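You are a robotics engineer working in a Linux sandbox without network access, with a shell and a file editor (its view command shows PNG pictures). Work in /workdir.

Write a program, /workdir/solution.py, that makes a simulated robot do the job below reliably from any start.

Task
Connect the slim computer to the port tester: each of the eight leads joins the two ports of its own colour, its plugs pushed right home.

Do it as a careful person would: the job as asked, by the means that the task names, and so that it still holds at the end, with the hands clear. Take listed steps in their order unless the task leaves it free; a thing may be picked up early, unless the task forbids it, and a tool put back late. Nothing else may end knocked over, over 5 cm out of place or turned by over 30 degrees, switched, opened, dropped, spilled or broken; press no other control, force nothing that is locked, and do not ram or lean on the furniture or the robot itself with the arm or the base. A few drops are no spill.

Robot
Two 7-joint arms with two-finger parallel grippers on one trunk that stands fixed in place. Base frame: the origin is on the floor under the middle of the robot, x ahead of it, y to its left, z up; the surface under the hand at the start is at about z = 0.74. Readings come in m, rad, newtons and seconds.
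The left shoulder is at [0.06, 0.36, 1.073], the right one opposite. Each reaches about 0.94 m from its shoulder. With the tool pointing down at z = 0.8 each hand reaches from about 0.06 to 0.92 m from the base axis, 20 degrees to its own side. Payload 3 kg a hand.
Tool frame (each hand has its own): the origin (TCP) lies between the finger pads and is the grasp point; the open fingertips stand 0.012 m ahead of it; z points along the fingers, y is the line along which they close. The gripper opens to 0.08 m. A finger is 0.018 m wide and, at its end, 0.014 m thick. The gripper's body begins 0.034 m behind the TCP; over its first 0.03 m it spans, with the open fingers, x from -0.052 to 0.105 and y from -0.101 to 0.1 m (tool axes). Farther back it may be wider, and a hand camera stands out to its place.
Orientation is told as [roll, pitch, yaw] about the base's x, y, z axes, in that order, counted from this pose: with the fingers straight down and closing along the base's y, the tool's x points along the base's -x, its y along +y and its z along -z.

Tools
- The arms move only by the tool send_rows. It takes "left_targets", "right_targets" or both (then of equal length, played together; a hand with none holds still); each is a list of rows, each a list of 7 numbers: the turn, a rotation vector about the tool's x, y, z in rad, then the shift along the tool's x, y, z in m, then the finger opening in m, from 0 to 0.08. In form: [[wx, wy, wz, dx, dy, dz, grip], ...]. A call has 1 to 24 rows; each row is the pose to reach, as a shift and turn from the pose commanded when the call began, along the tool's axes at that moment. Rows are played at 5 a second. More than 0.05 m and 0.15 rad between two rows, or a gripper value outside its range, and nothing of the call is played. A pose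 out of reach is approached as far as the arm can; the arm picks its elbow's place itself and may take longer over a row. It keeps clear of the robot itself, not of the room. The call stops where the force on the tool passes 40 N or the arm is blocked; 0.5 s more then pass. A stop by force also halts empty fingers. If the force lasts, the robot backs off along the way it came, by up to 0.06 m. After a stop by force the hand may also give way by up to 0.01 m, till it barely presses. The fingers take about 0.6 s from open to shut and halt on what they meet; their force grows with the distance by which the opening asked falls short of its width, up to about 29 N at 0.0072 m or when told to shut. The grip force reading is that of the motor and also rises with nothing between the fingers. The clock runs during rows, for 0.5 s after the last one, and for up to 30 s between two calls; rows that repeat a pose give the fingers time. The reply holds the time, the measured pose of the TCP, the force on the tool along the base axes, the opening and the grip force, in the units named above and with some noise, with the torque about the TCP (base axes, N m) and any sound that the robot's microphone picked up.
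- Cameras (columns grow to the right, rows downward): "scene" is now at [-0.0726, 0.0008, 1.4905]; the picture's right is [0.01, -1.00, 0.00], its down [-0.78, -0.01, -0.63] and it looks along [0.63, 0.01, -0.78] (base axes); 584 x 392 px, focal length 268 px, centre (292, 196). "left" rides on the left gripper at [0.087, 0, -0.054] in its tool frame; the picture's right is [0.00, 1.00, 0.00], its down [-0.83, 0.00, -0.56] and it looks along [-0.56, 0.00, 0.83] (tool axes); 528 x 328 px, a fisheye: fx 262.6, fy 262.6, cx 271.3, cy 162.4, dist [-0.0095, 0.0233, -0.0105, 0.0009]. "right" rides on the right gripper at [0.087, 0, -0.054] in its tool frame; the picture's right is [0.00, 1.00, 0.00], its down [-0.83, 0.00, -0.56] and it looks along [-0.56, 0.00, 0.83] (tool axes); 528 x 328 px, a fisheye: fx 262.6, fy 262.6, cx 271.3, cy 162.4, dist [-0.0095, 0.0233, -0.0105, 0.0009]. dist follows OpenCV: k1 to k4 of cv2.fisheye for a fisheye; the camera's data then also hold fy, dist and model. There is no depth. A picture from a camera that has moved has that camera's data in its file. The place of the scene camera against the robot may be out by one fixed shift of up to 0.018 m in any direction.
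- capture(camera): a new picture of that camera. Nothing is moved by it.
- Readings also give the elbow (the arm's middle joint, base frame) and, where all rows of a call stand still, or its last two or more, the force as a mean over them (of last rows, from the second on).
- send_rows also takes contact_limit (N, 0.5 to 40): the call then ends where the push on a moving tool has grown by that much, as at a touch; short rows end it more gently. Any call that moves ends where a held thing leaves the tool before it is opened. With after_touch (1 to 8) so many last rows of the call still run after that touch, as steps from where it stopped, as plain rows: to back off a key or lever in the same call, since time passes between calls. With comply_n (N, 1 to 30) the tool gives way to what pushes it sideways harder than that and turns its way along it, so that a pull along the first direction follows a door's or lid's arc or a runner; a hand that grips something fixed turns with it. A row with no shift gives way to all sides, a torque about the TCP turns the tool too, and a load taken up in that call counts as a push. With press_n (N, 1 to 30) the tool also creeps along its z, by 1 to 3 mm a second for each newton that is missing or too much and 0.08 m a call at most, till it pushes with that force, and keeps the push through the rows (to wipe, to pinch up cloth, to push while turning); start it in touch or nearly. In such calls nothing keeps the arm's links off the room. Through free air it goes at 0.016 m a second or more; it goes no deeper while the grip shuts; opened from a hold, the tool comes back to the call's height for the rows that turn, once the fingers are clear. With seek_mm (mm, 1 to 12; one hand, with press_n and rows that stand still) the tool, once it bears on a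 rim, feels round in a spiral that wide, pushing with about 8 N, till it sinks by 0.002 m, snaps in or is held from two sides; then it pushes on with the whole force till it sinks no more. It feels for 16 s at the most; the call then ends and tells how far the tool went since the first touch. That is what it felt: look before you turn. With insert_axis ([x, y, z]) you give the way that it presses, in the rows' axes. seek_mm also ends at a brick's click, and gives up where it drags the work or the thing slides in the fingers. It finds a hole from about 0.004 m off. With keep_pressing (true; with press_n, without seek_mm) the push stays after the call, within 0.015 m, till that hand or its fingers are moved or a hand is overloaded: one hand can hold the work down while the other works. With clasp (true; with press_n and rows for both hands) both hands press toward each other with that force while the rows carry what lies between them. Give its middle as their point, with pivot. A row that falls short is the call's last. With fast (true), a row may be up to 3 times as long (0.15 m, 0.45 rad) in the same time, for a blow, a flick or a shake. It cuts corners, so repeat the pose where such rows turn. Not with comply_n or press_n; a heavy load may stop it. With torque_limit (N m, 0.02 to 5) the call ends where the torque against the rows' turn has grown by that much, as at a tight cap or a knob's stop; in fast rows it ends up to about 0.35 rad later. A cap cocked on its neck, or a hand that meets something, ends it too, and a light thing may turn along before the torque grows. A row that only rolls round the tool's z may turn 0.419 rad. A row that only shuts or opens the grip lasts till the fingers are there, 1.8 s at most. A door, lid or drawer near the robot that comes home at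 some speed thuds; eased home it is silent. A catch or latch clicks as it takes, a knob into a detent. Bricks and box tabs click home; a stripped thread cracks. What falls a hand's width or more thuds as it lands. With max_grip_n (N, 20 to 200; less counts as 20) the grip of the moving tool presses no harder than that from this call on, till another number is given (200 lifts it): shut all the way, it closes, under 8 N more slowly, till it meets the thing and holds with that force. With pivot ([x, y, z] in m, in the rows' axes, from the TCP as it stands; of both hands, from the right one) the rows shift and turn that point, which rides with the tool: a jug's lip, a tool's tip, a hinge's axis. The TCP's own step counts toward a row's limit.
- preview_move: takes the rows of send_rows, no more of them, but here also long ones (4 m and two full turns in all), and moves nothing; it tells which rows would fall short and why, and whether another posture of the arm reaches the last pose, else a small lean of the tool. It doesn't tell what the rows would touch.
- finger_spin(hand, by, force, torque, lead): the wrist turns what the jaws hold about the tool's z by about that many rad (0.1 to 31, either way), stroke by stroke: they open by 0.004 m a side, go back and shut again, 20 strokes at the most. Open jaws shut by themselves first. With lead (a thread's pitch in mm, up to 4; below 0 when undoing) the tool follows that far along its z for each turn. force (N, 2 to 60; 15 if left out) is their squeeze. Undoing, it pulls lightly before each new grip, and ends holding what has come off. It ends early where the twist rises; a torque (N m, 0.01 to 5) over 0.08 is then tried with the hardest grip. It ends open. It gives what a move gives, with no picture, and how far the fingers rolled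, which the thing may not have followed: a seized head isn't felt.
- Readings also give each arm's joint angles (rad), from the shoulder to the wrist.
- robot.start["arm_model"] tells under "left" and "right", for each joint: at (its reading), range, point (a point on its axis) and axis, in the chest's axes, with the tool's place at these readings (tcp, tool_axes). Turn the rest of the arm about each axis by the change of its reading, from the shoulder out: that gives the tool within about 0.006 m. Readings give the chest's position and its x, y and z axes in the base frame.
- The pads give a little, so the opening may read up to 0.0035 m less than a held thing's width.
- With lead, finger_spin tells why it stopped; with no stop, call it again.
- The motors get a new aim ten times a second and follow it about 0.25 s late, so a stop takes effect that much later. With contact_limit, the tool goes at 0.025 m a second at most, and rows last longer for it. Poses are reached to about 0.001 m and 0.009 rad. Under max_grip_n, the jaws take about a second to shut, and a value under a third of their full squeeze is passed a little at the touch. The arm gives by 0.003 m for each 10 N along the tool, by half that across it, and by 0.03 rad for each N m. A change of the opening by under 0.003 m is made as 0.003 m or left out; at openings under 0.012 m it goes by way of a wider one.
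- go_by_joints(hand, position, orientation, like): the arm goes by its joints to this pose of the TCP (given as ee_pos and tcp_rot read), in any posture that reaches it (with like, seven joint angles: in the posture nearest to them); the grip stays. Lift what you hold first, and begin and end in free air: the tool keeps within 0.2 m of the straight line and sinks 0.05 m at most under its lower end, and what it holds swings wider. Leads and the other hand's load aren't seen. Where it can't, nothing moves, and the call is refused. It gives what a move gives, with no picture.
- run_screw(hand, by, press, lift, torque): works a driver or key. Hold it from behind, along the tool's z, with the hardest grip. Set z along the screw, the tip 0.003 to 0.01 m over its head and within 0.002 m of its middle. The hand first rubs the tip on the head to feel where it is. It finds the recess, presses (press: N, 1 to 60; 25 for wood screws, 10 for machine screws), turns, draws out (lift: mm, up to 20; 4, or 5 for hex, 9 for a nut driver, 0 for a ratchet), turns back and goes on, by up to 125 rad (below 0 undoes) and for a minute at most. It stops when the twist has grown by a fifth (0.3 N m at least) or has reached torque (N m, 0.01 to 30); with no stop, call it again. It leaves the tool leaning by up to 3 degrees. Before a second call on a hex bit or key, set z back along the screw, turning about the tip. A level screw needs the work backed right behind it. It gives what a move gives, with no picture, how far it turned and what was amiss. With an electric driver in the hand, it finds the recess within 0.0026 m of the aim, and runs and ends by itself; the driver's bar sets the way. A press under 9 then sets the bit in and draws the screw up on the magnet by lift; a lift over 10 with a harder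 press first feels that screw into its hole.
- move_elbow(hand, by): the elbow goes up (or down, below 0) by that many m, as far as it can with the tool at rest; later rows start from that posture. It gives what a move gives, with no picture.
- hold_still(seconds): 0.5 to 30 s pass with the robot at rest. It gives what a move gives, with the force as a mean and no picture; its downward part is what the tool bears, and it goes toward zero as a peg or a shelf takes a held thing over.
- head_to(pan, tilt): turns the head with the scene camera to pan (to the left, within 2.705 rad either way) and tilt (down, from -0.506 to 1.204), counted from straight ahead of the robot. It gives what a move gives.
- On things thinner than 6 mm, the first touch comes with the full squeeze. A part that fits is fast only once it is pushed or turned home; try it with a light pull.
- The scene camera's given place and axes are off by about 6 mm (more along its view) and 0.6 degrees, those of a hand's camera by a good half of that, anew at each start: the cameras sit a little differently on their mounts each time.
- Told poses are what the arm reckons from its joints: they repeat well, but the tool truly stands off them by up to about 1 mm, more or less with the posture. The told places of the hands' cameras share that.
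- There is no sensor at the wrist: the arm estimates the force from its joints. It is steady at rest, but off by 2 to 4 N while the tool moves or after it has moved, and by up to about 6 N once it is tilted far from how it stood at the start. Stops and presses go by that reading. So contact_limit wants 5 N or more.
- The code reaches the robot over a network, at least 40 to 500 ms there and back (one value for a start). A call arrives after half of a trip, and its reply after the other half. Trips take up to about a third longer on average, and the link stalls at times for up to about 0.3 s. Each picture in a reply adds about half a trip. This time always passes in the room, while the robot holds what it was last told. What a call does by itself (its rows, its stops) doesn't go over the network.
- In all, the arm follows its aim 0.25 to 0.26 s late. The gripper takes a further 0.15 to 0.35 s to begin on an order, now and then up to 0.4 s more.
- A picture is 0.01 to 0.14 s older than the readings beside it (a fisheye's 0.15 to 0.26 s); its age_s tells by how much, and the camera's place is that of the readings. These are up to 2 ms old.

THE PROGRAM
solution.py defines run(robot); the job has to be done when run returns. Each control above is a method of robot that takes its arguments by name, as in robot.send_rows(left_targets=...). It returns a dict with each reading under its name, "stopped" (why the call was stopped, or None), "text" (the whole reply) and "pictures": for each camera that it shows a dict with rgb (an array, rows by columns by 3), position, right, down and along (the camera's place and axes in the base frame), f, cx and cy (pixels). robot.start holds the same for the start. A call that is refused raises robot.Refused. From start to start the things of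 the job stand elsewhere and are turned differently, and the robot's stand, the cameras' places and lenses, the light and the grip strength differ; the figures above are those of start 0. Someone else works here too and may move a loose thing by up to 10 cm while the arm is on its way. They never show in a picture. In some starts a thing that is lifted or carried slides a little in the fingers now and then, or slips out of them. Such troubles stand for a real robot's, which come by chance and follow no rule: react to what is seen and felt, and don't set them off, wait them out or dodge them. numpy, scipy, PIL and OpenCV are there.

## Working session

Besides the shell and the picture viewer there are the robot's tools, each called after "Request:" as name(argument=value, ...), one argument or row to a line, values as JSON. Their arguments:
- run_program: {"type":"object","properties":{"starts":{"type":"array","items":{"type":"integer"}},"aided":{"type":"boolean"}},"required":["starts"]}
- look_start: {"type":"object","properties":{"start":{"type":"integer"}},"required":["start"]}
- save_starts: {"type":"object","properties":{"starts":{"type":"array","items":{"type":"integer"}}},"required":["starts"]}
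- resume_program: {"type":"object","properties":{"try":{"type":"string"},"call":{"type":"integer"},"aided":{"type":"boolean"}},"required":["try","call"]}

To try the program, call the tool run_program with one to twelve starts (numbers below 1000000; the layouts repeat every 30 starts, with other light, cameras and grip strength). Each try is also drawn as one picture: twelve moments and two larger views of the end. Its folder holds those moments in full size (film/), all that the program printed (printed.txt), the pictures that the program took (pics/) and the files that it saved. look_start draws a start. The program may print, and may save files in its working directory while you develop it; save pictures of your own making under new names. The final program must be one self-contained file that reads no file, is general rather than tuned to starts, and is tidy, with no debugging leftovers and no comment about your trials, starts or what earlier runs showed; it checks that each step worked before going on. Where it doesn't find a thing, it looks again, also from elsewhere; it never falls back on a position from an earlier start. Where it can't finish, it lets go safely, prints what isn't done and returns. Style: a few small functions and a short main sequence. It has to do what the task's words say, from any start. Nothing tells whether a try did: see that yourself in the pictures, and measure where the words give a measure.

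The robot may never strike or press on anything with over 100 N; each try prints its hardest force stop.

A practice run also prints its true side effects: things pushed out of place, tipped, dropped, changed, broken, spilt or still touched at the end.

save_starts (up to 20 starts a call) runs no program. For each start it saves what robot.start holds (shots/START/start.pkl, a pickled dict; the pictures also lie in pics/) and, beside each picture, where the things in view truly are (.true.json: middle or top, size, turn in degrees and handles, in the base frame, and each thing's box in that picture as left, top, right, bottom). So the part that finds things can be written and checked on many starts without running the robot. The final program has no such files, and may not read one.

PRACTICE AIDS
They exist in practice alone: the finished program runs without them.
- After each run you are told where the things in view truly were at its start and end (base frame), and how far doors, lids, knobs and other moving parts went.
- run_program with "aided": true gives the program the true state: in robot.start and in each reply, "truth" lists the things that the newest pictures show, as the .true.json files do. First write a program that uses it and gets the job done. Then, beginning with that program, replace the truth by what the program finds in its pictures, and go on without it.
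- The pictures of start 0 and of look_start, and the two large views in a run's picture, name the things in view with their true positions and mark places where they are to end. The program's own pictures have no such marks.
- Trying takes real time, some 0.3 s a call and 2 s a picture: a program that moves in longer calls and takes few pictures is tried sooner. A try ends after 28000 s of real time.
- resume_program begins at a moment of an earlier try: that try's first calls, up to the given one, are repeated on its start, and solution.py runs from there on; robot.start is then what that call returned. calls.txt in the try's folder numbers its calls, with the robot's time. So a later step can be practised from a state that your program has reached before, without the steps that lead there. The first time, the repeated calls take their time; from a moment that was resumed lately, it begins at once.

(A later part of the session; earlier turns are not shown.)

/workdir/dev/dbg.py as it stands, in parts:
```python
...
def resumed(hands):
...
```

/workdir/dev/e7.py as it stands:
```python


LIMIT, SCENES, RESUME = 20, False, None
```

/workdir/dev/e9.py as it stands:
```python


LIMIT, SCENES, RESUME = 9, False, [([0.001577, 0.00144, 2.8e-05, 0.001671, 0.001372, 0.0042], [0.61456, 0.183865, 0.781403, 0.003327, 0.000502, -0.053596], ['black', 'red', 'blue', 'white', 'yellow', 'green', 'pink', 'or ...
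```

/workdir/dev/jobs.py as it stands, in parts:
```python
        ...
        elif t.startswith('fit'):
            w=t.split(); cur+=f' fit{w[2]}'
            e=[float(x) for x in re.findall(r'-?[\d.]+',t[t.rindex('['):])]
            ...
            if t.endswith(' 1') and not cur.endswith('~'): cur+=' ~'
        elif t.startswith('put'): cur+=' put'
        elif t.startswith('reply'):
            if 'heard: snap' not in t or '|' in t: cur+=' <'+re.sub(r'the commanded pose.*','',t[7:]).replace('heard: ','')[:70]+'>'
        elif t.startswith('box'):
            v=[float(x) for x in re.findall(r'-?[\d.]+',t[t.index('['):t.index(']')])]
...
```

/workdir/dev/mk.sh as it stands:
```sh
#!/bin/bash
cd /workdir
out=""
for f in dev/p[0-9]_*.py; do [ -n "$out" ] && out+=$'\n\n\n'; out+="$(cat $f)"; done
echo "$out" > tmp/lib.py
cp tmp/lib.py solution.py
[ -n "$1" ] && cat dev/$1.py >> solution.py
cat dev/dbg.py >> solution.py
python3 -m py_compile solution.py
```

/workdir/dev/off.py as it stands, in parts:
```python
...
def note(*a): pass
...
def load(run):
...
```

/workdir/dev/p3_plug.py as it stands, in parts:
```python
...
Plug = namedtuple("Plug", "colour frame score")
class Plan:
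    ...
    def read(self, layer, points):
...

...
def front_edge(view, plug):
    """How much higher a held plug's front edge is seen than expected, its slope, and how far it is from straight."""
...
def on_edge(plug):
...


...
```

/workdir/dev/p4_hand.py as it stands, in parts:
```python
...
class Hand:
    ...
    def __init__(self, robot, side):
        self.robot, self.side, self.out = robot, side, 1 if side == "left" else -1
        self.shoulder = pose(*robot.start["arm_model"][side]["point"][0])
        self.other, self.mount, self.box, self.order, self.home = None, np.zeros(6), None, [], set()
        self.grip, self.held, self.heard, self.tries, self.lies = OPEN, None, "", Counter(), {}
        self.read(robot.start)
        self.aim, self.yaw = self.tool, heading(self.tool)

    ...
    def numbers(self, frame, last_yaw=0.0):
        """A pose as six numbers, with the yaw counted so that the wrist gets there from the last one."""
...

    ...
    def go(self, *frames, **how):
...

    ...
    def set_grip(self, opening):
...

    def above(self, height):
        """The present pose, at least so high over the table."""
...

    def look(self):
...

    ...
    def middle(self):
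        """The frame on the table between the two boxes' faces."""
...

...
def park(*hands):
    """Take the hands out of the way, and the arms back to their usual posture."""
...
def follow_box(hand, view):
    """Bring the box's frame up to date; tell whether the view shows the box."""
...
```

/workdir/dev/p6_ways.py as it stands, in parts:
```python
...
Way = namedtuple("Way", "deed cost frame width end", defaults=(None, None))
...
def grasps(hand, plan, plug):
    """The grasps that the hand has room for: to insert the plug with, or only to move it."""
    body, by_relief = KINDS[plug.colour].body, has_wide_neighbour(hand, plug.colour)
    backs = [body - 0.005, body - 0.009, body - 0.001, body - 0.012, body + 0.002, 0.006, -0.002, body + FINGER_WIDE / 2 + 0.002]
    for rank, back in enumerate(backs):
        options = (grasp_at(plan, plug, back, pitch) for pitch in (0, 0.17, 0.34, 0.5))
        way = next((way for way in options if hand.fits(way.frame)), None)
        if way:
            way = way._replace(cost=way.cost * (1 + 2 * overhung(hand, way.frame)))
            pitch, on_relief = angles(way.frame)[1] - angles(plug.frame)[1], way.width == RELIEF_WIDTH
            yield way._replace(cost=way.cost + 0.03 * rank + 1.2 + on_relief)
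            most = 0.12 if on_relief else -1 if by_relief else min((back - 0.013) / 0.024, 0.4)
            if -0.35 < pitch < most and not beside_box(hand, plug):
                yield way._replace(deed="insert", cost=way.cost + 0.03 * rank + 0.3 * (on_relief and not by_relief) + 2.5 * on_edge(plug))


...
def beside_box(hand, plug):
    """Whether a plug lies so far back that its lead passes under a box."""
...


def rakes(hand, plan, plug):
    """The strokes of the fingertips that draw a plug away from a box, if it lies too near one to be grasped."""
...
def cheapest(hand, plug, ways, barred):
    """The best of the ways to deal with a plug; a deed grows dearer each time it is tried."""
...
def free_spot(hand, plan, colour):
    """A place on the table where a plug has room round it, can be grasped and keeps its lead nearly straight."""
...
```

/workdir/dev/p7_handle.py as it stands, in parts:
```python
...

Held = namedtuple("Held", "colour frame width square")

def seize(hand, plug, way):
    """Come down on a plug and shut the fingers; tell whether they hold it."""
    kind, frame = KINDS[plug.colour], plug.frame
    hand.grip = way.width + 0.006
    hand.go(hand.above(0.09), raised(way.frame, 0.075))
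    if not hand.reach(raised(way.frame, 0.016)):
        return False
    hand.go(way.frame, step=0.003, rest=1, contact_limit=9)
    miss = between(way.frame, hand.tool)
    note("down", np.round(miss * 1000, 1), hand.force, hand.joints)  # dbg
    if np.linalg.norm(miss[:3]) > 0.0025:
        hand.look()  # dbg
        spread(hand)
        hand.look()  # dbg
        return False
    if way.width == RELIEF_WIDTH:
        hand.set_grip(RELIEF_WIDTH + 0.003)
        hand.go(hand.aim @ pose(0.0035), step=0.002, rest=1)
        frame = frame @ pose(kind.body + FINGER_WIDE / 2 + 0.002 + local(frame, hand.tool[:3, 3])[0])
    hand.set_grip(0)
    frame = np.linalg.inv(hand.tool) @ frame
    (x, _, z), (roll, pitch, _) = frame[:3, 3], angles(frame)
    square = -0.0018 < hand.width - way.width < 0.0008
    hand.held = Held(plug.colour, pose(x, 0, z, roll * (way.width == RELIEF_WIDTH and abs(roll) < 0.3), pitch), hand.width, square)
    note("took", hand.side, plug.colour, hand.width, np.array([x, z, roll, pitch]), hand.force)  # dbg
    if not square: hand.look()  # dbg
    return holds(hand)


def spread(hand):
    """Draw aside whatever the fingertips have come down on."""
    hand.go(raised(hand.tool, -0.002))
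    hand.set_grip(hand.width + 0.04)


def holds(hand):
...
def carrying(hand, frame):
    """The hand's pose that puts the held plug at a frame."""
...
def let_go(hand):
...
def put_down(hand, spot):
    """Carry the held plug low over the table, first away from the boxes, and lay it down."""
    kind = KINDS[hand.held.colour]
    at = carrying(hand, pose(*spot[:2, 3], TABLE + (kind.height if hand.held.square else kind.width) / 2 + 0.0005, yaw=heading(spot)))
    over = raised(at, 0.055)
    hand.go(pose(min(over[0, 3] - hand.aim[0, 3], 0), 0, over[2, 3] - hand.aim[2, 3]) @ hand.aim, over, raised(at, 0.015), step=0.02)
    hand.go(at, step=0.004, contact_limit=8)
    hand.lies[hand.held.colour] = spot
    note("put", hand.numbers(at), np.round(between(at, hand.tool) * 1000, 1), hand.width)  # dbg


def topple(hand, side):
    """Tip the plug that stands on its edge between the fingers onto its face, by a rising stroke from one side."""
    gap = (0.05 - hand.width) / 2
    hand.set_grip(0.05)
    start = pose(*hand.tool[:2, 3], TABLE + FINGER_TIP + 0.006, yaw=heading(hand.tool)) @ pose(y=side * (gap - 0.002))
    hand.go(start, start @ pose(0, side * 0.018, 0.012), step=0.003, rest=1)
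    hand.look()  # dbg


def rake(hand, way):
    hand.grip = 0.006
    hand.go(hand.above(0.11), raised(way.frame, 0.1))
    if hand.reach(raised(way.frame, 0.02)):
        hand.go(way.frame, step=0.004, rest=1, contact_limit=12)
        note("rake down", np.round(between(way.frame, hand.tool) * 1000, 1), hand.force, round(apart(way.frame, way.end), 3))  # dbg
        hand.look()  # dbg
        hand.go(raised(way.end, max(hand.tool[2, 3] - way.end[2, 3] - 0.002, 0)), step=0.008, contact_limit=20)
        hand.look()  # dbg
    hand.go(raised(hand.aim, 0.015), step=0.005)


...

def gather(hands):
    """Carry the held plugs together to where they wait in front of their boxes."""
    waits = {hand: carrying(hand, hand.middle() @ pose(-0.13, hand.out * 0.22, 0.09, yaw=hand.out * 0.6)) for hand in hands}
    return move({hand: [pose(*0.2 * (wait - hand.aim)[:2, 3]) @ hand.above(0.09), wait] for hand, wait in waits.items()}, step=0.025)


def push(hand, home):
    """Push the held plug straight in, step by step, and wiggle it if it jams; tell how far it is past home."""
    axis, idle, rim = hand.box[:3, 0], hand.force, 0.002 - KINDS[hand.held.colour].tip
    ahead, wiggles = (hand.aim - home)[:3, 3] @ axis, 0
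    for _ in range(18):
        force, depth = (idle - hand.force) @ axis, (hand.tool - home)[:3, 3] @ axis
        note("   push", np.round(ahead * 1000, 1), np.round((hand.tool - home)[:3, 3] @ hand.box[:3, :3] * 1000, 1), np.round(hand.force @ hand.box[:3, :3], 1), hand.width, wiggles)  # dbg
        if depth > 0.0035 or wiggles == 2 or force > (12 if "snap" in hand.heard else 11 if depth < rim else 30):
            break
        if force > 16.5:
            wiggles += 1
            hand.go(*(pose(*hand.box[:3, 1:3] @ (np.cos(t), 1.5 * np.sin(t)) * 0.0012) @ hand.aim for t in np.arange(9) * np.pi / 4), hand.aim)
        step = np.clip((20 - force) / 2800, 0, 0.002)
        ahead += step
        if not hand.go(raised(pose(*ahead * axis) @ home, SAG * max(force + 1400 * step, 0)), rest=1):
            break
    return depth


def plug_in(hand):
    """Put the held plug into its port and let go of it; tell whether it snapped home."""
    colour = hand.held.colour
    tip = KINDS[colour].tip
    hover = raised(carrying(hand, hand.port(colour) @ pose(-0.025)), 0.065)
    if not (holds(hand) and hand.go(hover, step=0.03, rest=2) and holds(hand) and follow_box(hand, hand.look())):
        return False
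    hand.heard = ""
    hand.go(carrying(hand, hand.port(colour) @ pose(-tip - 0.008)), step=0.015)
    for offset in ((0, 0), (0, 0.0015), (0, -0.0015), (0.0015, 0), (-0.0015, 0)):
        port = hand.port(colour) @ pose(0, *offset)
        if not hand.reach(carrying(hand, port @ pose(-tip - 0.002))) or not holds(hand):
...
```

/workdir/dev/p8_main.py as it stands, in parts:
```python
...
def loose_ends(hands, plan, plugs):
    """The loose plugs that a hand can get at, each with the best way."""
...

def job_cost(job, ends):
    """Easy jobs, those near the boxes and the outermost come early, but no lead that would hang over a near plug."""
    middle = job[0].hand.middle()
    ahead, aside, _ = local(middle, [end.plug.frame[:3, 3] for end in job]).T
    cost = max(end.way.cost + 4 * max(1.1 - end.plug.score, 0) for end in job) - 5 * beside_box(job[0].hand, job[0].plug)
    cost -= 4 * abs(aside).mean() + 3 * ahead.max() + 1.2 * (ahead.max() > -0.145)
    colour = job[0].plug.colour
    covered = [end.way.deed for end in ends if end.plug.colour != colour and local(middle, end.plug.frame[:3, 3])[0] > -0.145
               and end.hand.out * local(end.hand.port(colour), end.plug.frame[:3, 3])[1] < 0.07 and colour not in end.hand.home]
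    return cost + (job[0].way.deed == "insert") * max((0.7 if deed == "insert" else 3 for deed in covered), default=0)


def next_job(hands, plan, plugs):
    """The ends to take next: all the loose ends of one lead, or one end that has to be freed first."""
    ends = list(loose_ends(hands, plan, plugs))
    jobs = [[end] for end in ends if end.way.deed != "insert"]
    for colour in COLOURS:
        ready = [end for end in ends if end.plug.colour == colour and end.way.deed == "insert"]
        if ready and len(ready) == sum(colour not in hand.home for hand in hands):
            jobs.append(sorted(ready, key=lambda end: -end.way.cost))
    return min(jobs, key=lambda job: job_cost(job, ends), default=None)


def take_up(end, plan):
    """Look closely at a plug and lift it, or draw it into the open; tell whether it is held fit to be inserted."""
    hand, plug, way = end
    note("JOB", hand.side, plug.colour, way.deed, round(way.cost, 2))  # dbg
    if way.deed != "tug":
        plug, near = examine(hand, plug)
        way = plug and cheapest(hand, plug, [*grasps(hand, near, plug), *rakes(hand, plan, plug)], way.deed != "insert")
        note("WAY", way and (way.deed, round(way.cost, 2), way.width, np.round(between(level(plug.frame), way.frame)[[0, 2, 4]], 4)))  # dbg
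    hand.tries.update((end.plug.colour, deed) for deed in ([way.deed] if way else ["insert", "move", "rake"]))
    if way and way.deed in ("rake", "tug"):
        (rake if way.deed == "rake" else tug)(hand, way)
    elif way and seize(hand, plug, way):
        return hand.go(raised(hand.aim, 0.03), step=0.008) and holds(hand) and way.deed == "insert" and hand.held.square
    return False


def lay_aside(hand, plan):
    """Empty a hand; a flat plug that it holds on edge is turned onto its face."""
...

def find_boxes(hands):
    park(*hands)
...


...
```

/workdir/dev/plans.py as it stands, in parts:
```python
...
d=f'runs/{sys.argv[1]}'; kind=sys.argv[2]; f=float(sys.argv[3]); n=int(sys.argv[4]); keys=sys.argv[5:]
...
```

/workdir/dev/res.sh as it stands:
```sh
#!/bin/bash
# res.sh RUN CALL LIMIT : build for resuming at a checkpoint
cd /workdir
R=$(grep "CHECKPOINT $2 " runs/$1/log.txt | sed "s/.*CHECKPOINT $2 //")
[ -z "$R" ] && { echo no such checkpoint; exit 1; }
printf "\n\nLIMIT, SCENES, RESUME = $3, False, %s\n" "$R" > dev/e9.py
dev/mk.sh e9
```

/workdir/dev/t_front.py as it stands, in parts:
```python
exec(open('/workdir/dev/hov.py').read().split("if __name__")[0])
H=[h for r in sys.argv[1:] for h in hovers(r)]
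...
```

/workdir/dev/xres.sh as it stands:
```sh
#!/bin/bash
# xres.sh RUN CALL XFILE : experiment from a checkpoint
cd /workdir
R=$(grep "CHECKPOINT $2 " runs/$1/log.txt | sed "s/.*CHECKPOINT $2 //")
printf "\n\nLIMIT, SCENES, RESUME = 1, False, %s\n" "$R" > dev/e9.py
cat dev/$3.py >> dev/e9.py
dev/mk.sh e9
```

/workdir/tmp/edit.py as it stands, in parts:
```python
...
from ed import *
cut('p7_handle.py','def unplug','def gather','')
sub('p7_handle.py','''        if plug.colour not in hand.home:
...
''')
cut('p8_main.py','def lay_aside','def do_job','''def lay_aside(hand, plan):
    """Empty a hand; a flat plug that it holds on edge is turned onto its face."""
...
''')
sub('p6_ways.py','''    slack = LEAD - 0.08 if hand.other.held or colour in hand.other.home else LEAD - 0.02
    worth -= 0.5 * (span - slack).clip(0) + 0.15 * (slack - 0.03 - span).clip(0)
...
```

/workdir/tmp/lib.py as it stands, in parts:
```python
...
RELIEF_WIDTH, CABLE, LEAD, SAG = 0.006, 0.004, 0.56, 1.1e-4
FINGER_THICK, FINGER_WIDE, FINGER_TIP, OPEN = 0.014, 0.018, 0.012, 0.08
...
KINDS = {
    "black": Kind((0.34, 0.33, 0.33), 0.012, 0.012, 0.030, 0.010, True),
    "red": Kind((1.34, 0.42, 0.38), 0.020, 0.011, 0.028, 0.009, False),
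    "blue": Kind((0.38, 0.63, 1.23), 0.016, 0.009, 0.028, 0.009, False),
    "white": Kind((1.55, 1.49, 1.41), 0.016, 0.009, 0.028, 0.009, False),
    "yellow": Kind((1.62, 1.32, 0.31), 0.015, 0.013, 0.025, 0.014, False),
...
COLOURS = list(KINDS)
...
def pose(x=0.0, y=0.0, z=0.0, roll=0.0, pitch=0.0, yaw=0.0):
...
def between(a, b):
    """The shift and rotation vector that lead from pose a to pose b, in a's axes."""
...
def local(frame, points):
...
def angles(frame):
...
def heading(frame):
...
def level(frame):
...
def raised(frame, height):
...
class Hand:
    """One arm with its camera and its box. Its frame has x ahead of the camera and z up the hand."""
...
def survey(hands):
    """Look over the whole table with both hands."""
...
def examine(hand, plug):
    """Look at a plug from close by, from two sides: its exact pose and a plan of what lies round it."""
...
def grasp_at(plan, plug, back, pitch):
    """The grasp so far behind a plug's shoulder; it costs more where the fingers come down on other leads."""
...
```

```bash
cd /workdir; python3 - <<'E'
import sys; sys.path.insert(0,'/workdir/dev'); from ed import *
sub('p4_hand.py','''self.grip, self.held, self.heard, self.tries, self.lies = OPEN, None, "", Counter(), {}''',
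'''self.grip, self.held, self.heard = OPEN, None, ""
        self.tries, self.lies, self.edgewise = Counter(), {}, set()''')
sub('p6_ways.py','0.006, -0.002, body + FINGER_WIDE','0.006, 0.001, body + FINGER_WIDE',
'for pitch in (0, 0.17, 0.34, 0.5))','for pitch in (0, 0.17, 0.34, 0.5) if pitch < 0.17 + 40 * back)',
'''            if -0.35 < pitch < most and not beside_box(hand, plug):
                yield way._replace(deed="insert", cost=way.cost + 0.03 * rank + 0.3 * (on_relief and not by_relief) + 2.5 * on_edge(plug))''',
'''            if -0.35 < pitch < most and not beside_box(hand, plug) and not (on_relief and on_edge(plug)):
                yield way._replace(deed="insert", cost=way.cost + 0.03 * rank + 0.5 * (on_relief and not by_relief))''')
cut('p7_handle.py','    if way.width == RELIEF_WIDTH:\n        hand.set_grip(RELIEF','    frame = np.linalg.inv(hand.tool)','''    if way.width == RELIEF_WIDTH:
        grip_relief(hand)
        frame = frame @ pose(kind.body + FINGER_WIDE / 2 + 0.0005 + local(frame, hand.tool[:3, 3])[0])
    else:
        hand.set_grip(0)
''')
sub('p7_handle.py','''def spread(hand):''','''def grip_relief(hand):
    """Shut the fingers on a strain relief, right up against the plug's body, where it is thickest."""
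    for _ in range(3):
        hand.set_grip(RELIEF_WIDTH + 0.003)
        hand.go(hand.aim @ pose(0.003), step=0.002, rest=1)
        hand.set_grip(0)
        note("   relief", hand.width)  # dbg
        if hand.width > RELIEF_WIDTH - 0.0005:
            break


def spread(hand):''')
cut('p7_handle.py','def topple(','def rake(','')
sub('p7_handle.py','''def gather(hands):''','''def unplug(hand, colour):
    port = hand.port(colour)
    way = Way("move", 0, port @ pose(-KINDS[colour].body - FINGER_WIDE / 2 - 0.003, 0, 0.008), RELIEF_WIDTH)
    if seize(hand, Plug(colour, port, 1), way):
        hand.home.remove(colour)
        hand.go(hand.aim @ pose(-0.025), step=0.004)


def wring(hand, plug):
    """Give the hand's end of a lead a quarter turn, so that the plug at its far end rolls from its edge onto its face."""
    if plug.colour in hand.home:
        unplug(hand, plug.colour)
    if not holds(hand):
        return False
    aside = np.clip(hand.out * local(hand.middle(), plug.frame[:3, 3])[1] + 0.4, 0.08, 0.25)
    over = carrying(hand, hand.middle() @ pose(-0.12, hand.out * aside, 0.14, yaw=hand.out * 0.6))
    done = hand.go(hand.above(0.1), over, over @ pose(roll=-hand.out * 1.4), step=0.025)
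    note("wring", done, hand.numbers(hand.tool), hand.joints, hand.width)  # dbg
    return done


def gather(hands):''')
cut('p7_handle.py','def push(','def plug_in(','''def check_grip(hand, view):
    """Allow for what the held plug has moved in the fingers; tell whether it is fit to be inserted."""
    held = hand.held
    higher, roll, ragged = front_edge(view, Plug(held.colour, hand.tool @ held.frame, 1))
    note("   edge", round(higher * 1000, 1), round(roll, 3), round(ragged * 1000, 2))  # dbg
    flat, doubt = not KINDS[held.colour].round, 0.01 if hand.width < 0.007 else 0.025
    higher, roll = higher - np.clip(higher, -0.0007, 0.0007), roll - np.clip(roll, -doubt, doubt)
    hand.held = held._replace(frame=held.frame @ pose(z=higher, roll=flat * roll))
    return not flat or ragged < 0.00025


def push(hand, home):
    """Push the held plug straight in, step by step, and wiggle it if it jams; tell how far it is past home."""
    axis, idle, rim = hand.box[:3, 0], hand.force, 0.002 - KINDS[hand.held.colour].tip
    ahead = depth = (hand.aim - home)[:3, 3] @ axis
    jams = 0
    for _ in range(20):
        force, gain = (idle - hand.force) @ axis, (hand.tool - home)[:3, 3] @ axis - depth
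        depth, jams = depth + gain, jams + 1 if force > 16.5 and gain < 0.0005 else 0
        note("   push", np.round(ahead * 1000, 1), np.round((hand.tool - home)[:3, 3] @ hand.box[:3, :3] * 1000, 1), np.round(hand.force @ hand.box[:3, :3], 1), hand.width, jams)  # dbg
        if depth > 0.0035 or jams == 3 or force > (12 if "snap" in hand.heard else 11 if depth < rim else 30):
            break
        if jams:
            hand.go(*(pose(*hand.box[:3, 1:3] @ (np.cos(t), 1.5 * np.sin(t)) * 0.0012) @ hand.aim for t in np.arange(9) * np.pi / 4), hand.aim)
        step = np.clip((20 - force) / 2800, 0, 0.002)
        ahead += step
        if not hand.go(raised(pose(*ahead * axis) @ home, SAG * max(force + 1400 * step, 0)), rest=1):
            break
    return depth


''')
sub('p7_handle.py','''    if not (holds(hand) and hand.go(hover, step=0.03, rest=2) and holds(hand) and follow_box(hand, hand.look())):
        return False
''','''    if not (holds(hand) and hand.go(hover, step=0.03, rest=2) and holds(hand)):
        return False
    view = hand.look()
    if not (follow_box(hand, view) and check_grip(hand, view)):
        return False
''')
cut('p8_main.py','def job_cost(','def find_boxes(','''def job_cost(job, ends):
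    """First a lead that is half in, then whatever frees a plug from the boxes, then the easy and near leads."""
    hand, plug, way = job[0]
    ahead, aside, _ = local(hand.middle(), [end.plug.frame[:3, 3] for end in job]).T
    cost = max(end.way.cost + 4 * max(1.1 - end.plug.score, 0) for end in job) - 4 * abs(aside).mean() - 3 * ahead.max()
    cost -= 8 * (plug.colour in hand.other.home) + 4 * beside_box(hand, plug) + 1.2 * (ahead.max() > -0.145)
    if way.deed != "insert":
        return cost - 5 * (ahead.max() > -0.125)
    return cost + 0.7 * any(end.plug.colour != plug.colour and local(hand.middle(), end.plug.frame[:3, 3])[0] > -0.145
                            and end.hand.out * local(end.hand.port(plug.colour), end.plug.frame[:3, 3])[1] < 0.07 for end in ends)


def next_job(hands, plan, plugs):
    """The ends to take next: all the loose ends of one lead, or one end that has to be freed first."""
    ends = list(loose_ends(hands, plan, plugs))
    jobs = [[end] for end in ends if end.way.deed != "insert"]
    for colour in COLOURS:
        ready = [end for end in ends if end.plug.colour == colour and end.way.deed == "insert"]
        if ready and len(ready) == sum(colour not in hand.home for hand in hands):
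            jobs.append(sorted(ready, key=lambda end: (colour in end.hand.edgewise, -end.way.cost)))
    return min(jobs, key=lambda job: job_cost(job, ends), default=None)


def take_up(end, plan):
    """Look closely at a plug and lift it, or draw it into the open; tell whether to go on with its lead."""
    hand, plug, way = end
    colour, wanted = plug.colour, way.deed
    note("JOB", hand.side, plug.colour, way.deed, round(way.cost, 2))  # dbg
    if wanted != "tug":
        plug, near = examine(hand, plug)
        if plug and on_edge(plug) and wanted == "insert" and wring(hand.other, plug):
            plug, near = examine(hand, plug)
        way = plug and cheapest(hand, plug, [*grasps(hand, near, plug), *rakes(hand, plan, plug)], wanted != "insert")
        note("WAY", way and (way.deed, round(way.cost, 2), way.width, np.round(between(level(plug.frame), way.frame)[[0, 2, 4]], 4)))  # dbg
    hand.tries.update((colour, deed) for deed in ([way.deed] if way else ["insert", "move", "rake"]))
    if way and way.deed in ("rake", "tug"):
        (rake if way.deed == "rake" else tug)(hand, way)
    elif way and seize(hand, plug, way) and hand.go(raised(hand.aim, 0.03), step=0.008) and holds(hand):
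        (hand.edgewise.add if on_edge(plug) else hand.edgewise.discard)(colour)
        return hand.held.ready or wanted == "insert" and on_edge(plug)
    return False


def do_job(job, plan):
    park(job[0].hand.other)
    taken = all(take_up(end, plan) for end in job)
    hands = [hand for hand in (job[0].hand, job[0].hand.other) if hand.held or hand in [end.hand for end in job]]
    if taken and all(holds(hand) and hand.held.ready for hand in hands) and gather(hands):
        while hands and plug_in(hands[0]):
            park(hands.pop(0))
    for hand in sorted(hands, key=lambda hand: holds(hand) and hand.held.ready):
        if holds(hand):
            put_down(hand, free_spot(hand, plan, hand.held.colour))
        let_go(hand)
        park(hand)


''')
sub('p7_handle.py','"colour frame width square"','"colour frame width square ready"',
'hand.width, square)\n','hand.width, square, square and way.deed == "insert")\n',
'way = Way("move", 0, port @','way = Way("insert", 0, port @',
'''    hand.go(pose(min(over[0, 3] - hand.aim[0, 3], 0), 0, over[2, 3] - hand.aim[2, 3]) @ hand.aim, over, raised(at, 0.015), step=0.02)''',
'''    clear = pose(min(over[0, 3], hand.aim[0, 3]), hand.aim[1, 3], over[2, 3], pitch=angles(hand.aim)[1], yaw=heading(hand.aim))
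    hand.go(clear, over, raised(at, 0.015), step=0.02)''')
E
sed -i 's/LIMIT, SCENES, RESUME = 20/LIMIT, SCENES, RESUME = 16/' dev/e7.py; dev/mk.sh e7; grep -n "def put_down" -A12 dev/p7_handle.py; grep CHECKPOINT runs/024_start90/log.txt | cut -c1-40 | tr '\n' ' '
```

```text
67:def put_down(hand, spot):
68-    """Carry the held plug low over the table, first away from the boxes, and lay it down."""
69-    kind = KINDS[hand.held.colour]
70-    at = carrying(hand, pose(*spot[:2, 3], TABLE + (kind.height if hand.held.square else kind.width) / 2 + 0.0005, yaw=heading(spot)))
71-    over = raised(at, 0.055)
72-    clear = pose(min(over[0, 3], hand.aim[0, 3]), hand.aim[1, 3], over[2, 3], pitch=angles(hand.aim)[1], yaw=heading(hand.aim))
73-    hand.go(clear, over, raised(at, 0.015), step=0.02)
74-    hand.go(at, step=0.004, contact_limit=8)
75-    hand.lies[hand.held.colour] = spot
76-    note("put", hand.numbers(at), np.round(between(at, hand.tool) * 1000, 1), hand.width)  # dbg
77-
78-
79-def rake(hand, way):
[138 t=235 p31] CHECKPOINT 138 [([2.2e-0 [203 t=347 p41] CHECKPOINT 203 [([2.2e-0 [225 t=391 p47] CHECKPOINT 225 [([2.2e-0 [291 t=512 p57] CHECKPOINT 291 [([2.2e-0 [313 t=557 p65] CHECKPOINT 313 [([2.2e-0 [381 t=682 p75] CHECKPOINT 381 [([2.2e-0 [403 t=728 p81] CHECKPOINT 403 [([2.2e-0 [466 t=844 p91] CHECKPOINT 466 [([2.2e-0 [489 t=891 p99] CHECKPOINT 489 [([2.2e-0 [511 t=934 p105] CHECKPOINT 511 [([2.2e- [578 t=1056 p115] CHECKPOINT 578 [([2.2e [644 t=1174 p125] CHECKPOINT 644 [([2.2e [715 t=1295 p136] CHECKPOINT 715 [([2.2e [740 t=1347 p144] CHECKPOINT 740 [([2.2e [765 t=1398 p152] CHECKPOINT 765 [([2.2e [791 t=1451 p160] CHECKPOINT 791 [([2.2e [817 t=1501 p168] CHECKPOINT 817 [([2.2e [881 t=1602 p180] CHECKPOINT 881 [([2.2e [941 t=1697 p192] CHECKPOINT 941 [([2.2e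 [966 t=1747 p200] CHECKPOINT 966 [([2.2e 
```

```bash
cd /workdir; sed -n '738,742p' runs/024_start90/calls.txt; dev/res.sh 024_start90 740 4
```

```text
738 1341.8 s send_rows
739 1343.2 s send_rows
740 1347.1 s send_rows
741 1351.4 s send_rows
742 1351.8 s capture
```

Request:
resume_program(
  try="024_start90",
  call=740,
)

```text
start 90: the program ran to its end; ended at 1672 s after 141 calls; force stops 0; side effects: none; picture: runs/025_start90/film.png
truly, at the start (base frame, m): black test lead middle [0.322, 0.001, 0.742]; black test plug middle [0.313, 0.305, 0.746], turned 2.0 degrees; black test plug middle [0.331, -0.302, 0.746], turned -178.0 degrees; red test lead middle [0.451, 0.037, 0.744]; red test plug middle [0.428, 0.338, 0.745], turned 5.0 degrees; red test plug middle [0.49, -0.262, 0.746], turned -165.0 degrees; blue test lead middle [0.522, 0.017, 0.742]; blue test plug middle [0.509, 0.319, 0.744], turned 3.0 degrees; blue test plug middle [0.536, -0.285, 0.744], turned -177.0 degrees; white test lead middle [0.349, 0.093, 0.742]; white test plug middle [0.346, 0.395, 0.744], turned 1.0 degrees; white test plug middle [0.352, -0.21, 0.744], turned -179.0 degrees; yellow test lead middle [0.463, -0.037, 0.743]; yellow test plug middle [0.453, 0.265, 0.746], turned 3.0 degrees; yellow test plug middle [0.471, -0.339, 0.746], turned -177.0 degrees; green test lead middle [0.572, 0.007, 0.742]
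truly, at the end (base frame, m): black test lead middle [0.468, 0.121, 0.758]; black test plug middle [0.607, 0.289, 0.782], turned -93.0 degrees; black test plug middle [0.603, -0.047, 0.782], turned -96.0 degrees; red test lead middle [0.479, 0.056, 0.757]; red test plug middle [0.606, 0.259, 0.782], turned -93.0 degrees; red test plug middle [0.597, -0.107, 0.782], turned -95.0 degrees; blue test lead middle [0.464, 0.089, 0.756]; blue test plug middle [0.543, 0.35, 0.748], turned 51.0 degrees; blue test plug middle [0.429, -0.179, 0.752], turned 3.0 degrees; white test lead middle [0.467, 0.023, 0.76]; white test plug middle [0.602, 0.2, 0.782], turned -93.0 degrees; white test plug middle [0.591, -0.167, 0.782], turned -96.0 degrees; yellow test lead middle [0.483, 0.018, 0.755]; yellow test plug middle [0.604, 0.169, 0.782], turned -93.0 degrees; yellow test plug middle [0.603, -0.078, 0.782], turned -96.0 degrees; green test lead middle [0.506, -0.018, 0.753]
```

```bash
cd /workdir; python3 - <<'E'
s=open('dev/jobs.py').read()
s=s.replace("        elif t.startswith('put'): cur+=' put'","""        elif t.startswith('put'): cur+=' put'
        elif t.startswith('relief'): cur+=f' r{float(t.split()[1])*1000:.1f}'
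        elif t.startswith('edge'): cur+=' e'+'/'.join(t.split()[1:3])+('!' if float(t.split()[3])>.25 else '')
        elif t.startswith(('wring','tug')): cur+=' '+' '.join(t.split()[:2])""")
s=s.replace("cur+=f' fit{w[2]}'","cur+=f' fit{w[2]}'; ro=float(re.findall(r'-?[\\d.]+',t.split('[')[2])[0]); cur+=f' roll{ro:.1f}' if abs(ro)>.15 else ''")
open('dev/jobs.py','w').write(s)
E
python3 dev/jobs.py 025_start90; grep -E "wring|end " runs/025_start90/log.txt | cut -c1-200; python3 dev/plans.py 025_start90 sh 0.9 2
```

```text
== 025_start90
7 p4 Lblu insert 0.21: fit0.87 roll1.6 r5.9 w5.9 <pop> <right hand out of reach, approached as far as the arm can: row 19 (row> wring False move(1.2 b23) w8.4 put put
44 p11 Rblu insert 0.0: fit0.9 up[0.4, 7.7] insert(0.0 b22) w15.1
53 p13 Lblu insert 0.21: fit0.87 roll1.6 <right hand out of reach, approached as far as the arm can: row 22 (row> wring False move(2.0 b23) w8.4 put <stopped in row 4 (right hand): the force on the tool changed by as muc> put
82 p20 Rblu insert 0.8: fit0.89 up[0.4, 6.2] insert(0.8 b22) w15.1
93 p22 Lblu insert 0.21: fit0.87 roll1.6 <right hand out of reach, approached as far as the arm can: row 6 (row > wring False move(2.8 b23) <stopped in row 3 (left hand): the force on the tool changed by as much> dn14.8 put
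124 p30 Rblu move 1.2: fit0.84 up[1.7, 3.2] move(1.47 b1) w16.6 put
   141 Not plugged in on the left: blue
   141 Not plugged in on the right: blue
[6 t=1355 p4]   end blue left 0.98 [-0.159  0.379  1.77 ] insert 0.21
[20 t=1392 p6]    reply: right hand out of reach, approached as far as the arm can: row 19 (row 19: joint 3, 5 at its end (1 is at the shoulder); short by 0.002 m and 0.07 rad)
[20 t=1392 p6] wring False [ 0.4571 -0.0185  0.8883  1.33    0.007  -0.675 ] [-2.201 -0.23   2.855  2.613  2.859  1.049 -1.412] 0.0057
[43 t=1439 p11]   end blue left 0.99 [-0.151  0.358  1.6  ] insert 0.21
[43 t=1439 p11]   end blue right 1.42 [-0.155 -0.219 -1.773] insert 0.0
[58 t=1476 p15]    reply: right hand out of reach, approached as far as the arm can: row 22 (row 22: joint 5 at its end (1 is at the shoulder); short by 0.0 m and 0.087 rad)
[58 t=1476 p15] wring False [ 0.4652 -0.0237  0.8886  1.054  -0.265  -0.684 ] [ 2.257  1.107 -1.312  2.553  2.854  0.827 -0.578] 0.0151
[81 t=1529 p20]   end blue left 0.96 [-0.126  0.344  1.43 ] insert 0.21
[81 t=1529 p20]   end blue right 1.5 [-0.231 -0.229 -2.023] insert 0.8
[100 t=1580 p24]    reply: right hand out of reach, approached as far as the arm can: row 6 (row 6: joint 5 at its end (1 is at the shoulder); short by 0.0 m and 0.07 rad)
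[100 t=1580 p24] wring False [ 0.4665 -0.0234  0.89    1.08   -0.208  -0.682 ] [ 2.14   0.815 -1.29   2.546  2.857  0.81  -0.834] 0.0151
[123 t=1628 p30]   end blue left 1.01 [-0.081  0.318  0.26 ] insert 0.21
[123 t=1628 p30]   end blue right 1.48 [-0.138 -0.22  -0.513] move 1.2
```

View /workdir/tmp/a.png

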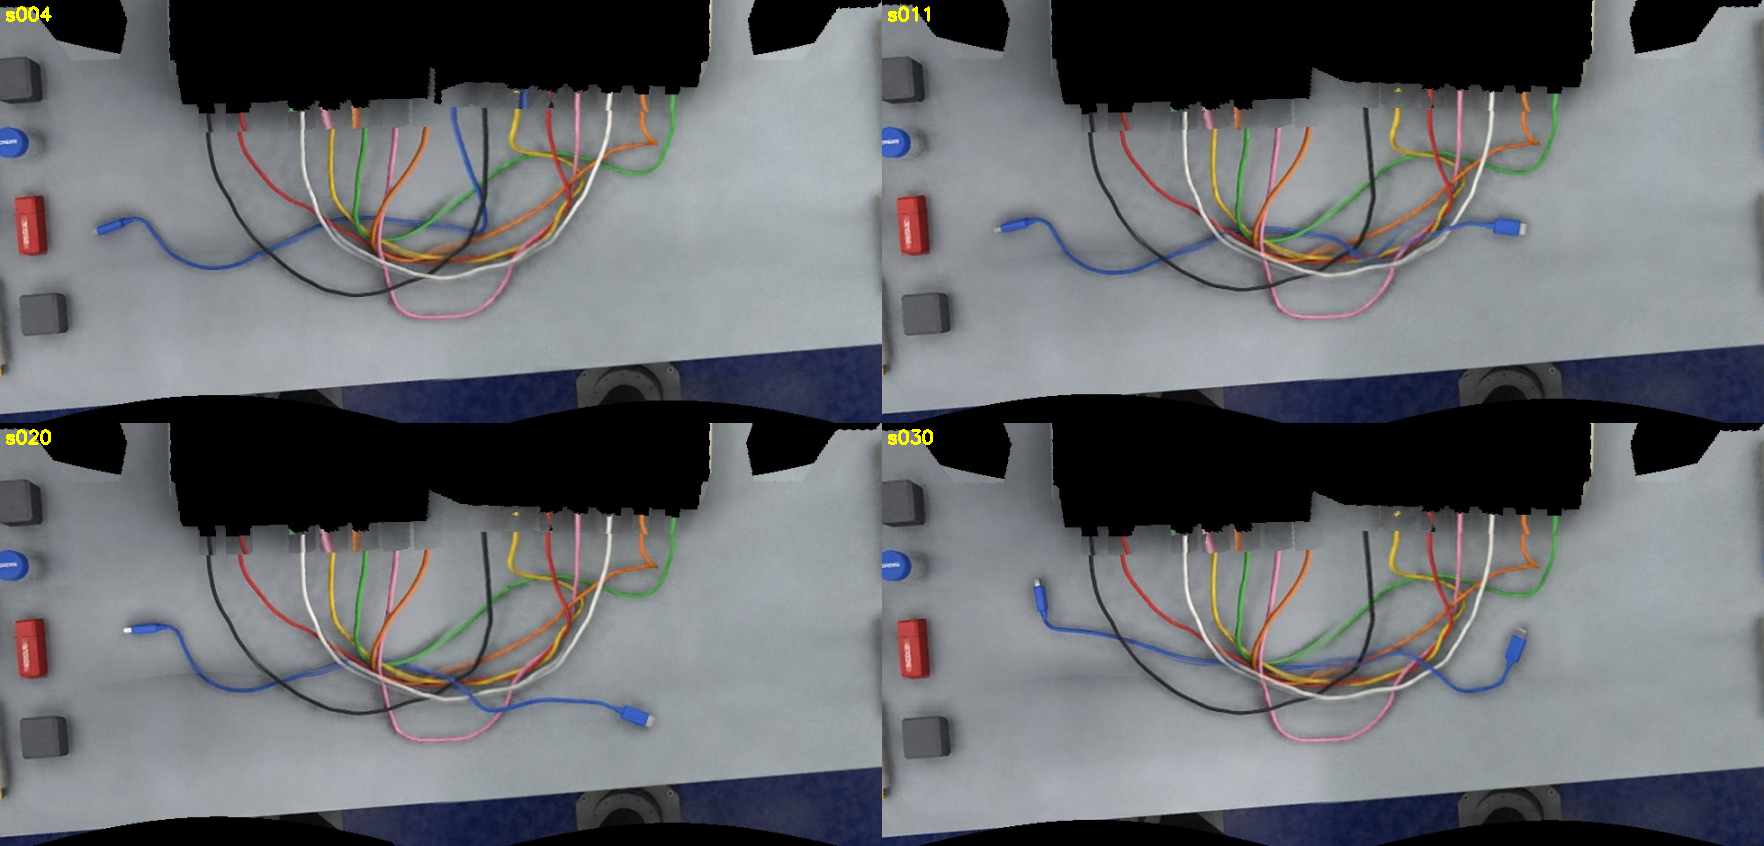

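```bash
cd /workdir; cat > dev/x2.py <<'E'


def run(robot):
    hands = left, right = Hand(robot, "left"), Hand(robot, "right")
    left.other, right.other = right, left
    resumed(hands)
    plan, plugs = survey(hands)
    plug = [p for p in plugs if p.colour == "blue"][0]
    M = left.middle()
    park(left)
    right.go(M @ pose(-0.27, -0.02, 0.16, pitch=-0.45, yaw=1.2), rest=2)
    for trial in range(5):
        plug, near = examine(left, plug)
        if not plug: break
        note("TRIAL", trial, "on edge" if on_edge(plug) else "flat")
        right.look()
        way = grasp_at(near, plug, 0.023, 0)
        if not seize(left, plug, way): break
        kind = KINDS["blue"]; z = (kind.height if left.held.square else kind.width) / 2 + 0.0005
        at = lambda x, y, h, yaw=1.57, pitch=0: carrying(left, M @ pose(x, y, h, yaw=yaw, pitch=pitch))
        left.go(raised(left.aim, 0.03), at(-0.17, 0.27, 0.25 if trial < 3 else 0.12), step=0.025, rest=2); right.look()
        left.go(at(-0.2, 0.28, z + 0.02), step=0.025, rest=2); right.look()
        left.go(at(-0.25, 0.40, z + 0.003), step=0.02); left.go(at(-0.25, 0.40, z), rest=2); right.look()
        plug = Plug("blue", M @ pose(-0.25, 0.40, 0.005, yaw=1.57), 1)
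        left.set_grip(0.04); left.held = None; left.go(raised(left.aim, 0.03), step=0.01); left.grip = OPEN
    examine(left, plug)
E
dev/xres.sh 024_start90 740 x2
```

```text
(no output)
```

Request:
resume_program(
  try="024_start90",
  call=740,
)

```text
start 90: the program ran to its end; ended at 1530 s after 109 calls; force stops 0; side effects: none; picture: runs/026_start90/film.png
truly, at the start (base frame, m): black test lead middle [0.322, 0.001, 0.742]; black test plug middle [0.313, 0.305, 0.746], turned 2.0 degrees; black test plug middle [0.331, -0.302, 0.746], turned -178.0 degrees; red test lead middle [0.451, 0.037, 0.744]; red test plug middle [0.428, 0.338, 0.745], turned 5.0 degrees; red test plug middle [0.49, -0.262, 0.746], turned -165.0 degrees; blue test lead middle [0.522, 0.017, 0.742]; blue test plug middle [0.509, 0.319, 0.744], turned 3.0 degrees; blue test plug middle [0.536, -0.285, 0.744], turned -177.0 degrees; white test lead middle [0.349, 0.093, 0.742]; white test plug middle [0.346, 0.395, 0.744], turned 1.0 degrees; white test plug middle [0.352, -0.21, 0.744], turned -179.0 degrees; yellow test lead middle [0.463, -0.037, 0.743]; yellow test plug middle [0.453, 0.265, 0.746], turned 3.0 degrees; yellow test plug middle [0.471, -0.339, 0.746], turned -177.0 degrees; green test lead middle [0.572, 0.007, 0.742]
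truly, at the end (base frame, m): black test lead middle [0.468, 0.121, 0.759]; black test plug middle [0.607, 0.289, 0.782], turned -93.0 degrees; black test plug middle [0.603, -0.047, 0.782], turned -96.0 degrees; red test lead middle [0.479, 0.056, 0.757]; red test plug middle [0.606, 0.259, 0.782], turned -93.0 degrees; red test plug middle [0.597, -0.107, 0.782], turned -95.0 degrees; blue test lead middle [0.44, 0.161, 0.749]; blue test plug middle [0.394, 0.432, 0.748], turned 21.0 degrees; blue test plug middle [0.606, -0.017, 0.782], turned -97.0 degrees; white test lead middle [0.466, 0.024, 0.763]; white test plug middle [0.602, 0.2, 0.782], turned -93.0 degrees; yellow test lead middle [0.483, 0.018, 0.756]; yellow test plug middle [0.604, 0.169, 0.782], turned -93.0 degrees; yellow test plug middle [0.603, -0.078, 0.782], turned -95.0 degrees; green test lead middle [0.506, -0.018, 0.754]; green test plug middle [0.602, 0.139, 0.782], turned -94.0 degrees
```

```bash
cd /workdir; grep -E "TRIAL|fit|took|reply" runs/026_start90/log.txt | cut -c1-170; python3 - <<'E'
import pickle,cv2,numpy as np
P=pickle.load(open('runs/026_start90/pics.pkl','rb'))
ks=[k for k in P if P[k]['side']=='right' and int(k)>3]
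ims=[]
for k in ks[:16]:
    im=P[k]['rgb'][::-1,::-1][0:200,130:400]
    im=cv2.resize(im,None,fx=1.75,fy=1.75,interpolation=cv2.INTER_CUBIC); cv2.putText(im,k,(10,25),0,.8,(255,255,0),2); ims.append(im)
while len(ims)%4: ims.append(ims[0]*0)
cv2.imwrite('tmp/a.png',np.vstack([np.hstack(ims[i:i+4]) for i in range(0,len(ims),4)])[...,::-1])
E
```

```text
[12 t=1372 p6] fit blue 0.87 [0.4862 0.4192 0.7469] [1.571  0.0118 1.8176] 0.1 [-1.1 -0.7]
[12 t=1372 p6] TRIAL 0 on edge
[18 t=1383 p7] took left blue 0.0084 [ 0.023  -0.0059  1.5728 -0.002 ] [ 1.  -0.9 -1.8]
[32 t=1404 p13] fit blue 0.87 [0.3868 0.4448 0.7471] [1.6126 0.0256 2.025 ] 0.2 [-0.9 -0.2]
[32 t=1404 p13] TRIAL 1 on edge
[38 t=1416 p14] took left blue 0.0084 [ 0.023  -0.0058  1.5708  0.002 ] [ 1.2 -0.1 -2. ]
[52 t=1438 p20] fit blue 0.88 [0.3891 0.4448 0.7475] [1.677  0.0251 1.972 ] 0.5 [-0.5  0.2]
[52 t=1438 p20] TRIAL 2 on edge
[57 t=1448 p21] took left blue 0.0084 [ 0.0231 -0.0061  1.5708  0.    ] [ 0.4 -0.6 -3.3]
[71 t=1469 p27] fit blue 0.87 [0.3893 0.4448 0.7477] [1.6968 0.0323 1.9419] 0.6 [-0.3  0.6]
[71 t=1469 p27] TRIAL 3 on edge
[76 t=1480 p28] took left blue 0.0084 [ 0.0228 -0.0057  1.5738  0.001 ] [ 0.8 -0.3 -4.4]
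[90 t=1500 p34] fit blue 0.88 [0.3893 0.4443 0.748 ] [1.696  0.0198 1.9439] 0.5 [-0.   0.5]
[90 t=1500 p34] TRIAL 4 on edge
[95 t=1510 p35] took left blue 0.0084 [ 0.0227 -0.0061  1.5718 -0.002 ] [ 2.1 -0.3 -2.5]
[109 t=1530 p41] fit blue 0.87 [0.3894 0.4446 0.7472] [1.6782 0.0183 1.9312] 0.4 [-0.8 -0.3]
```

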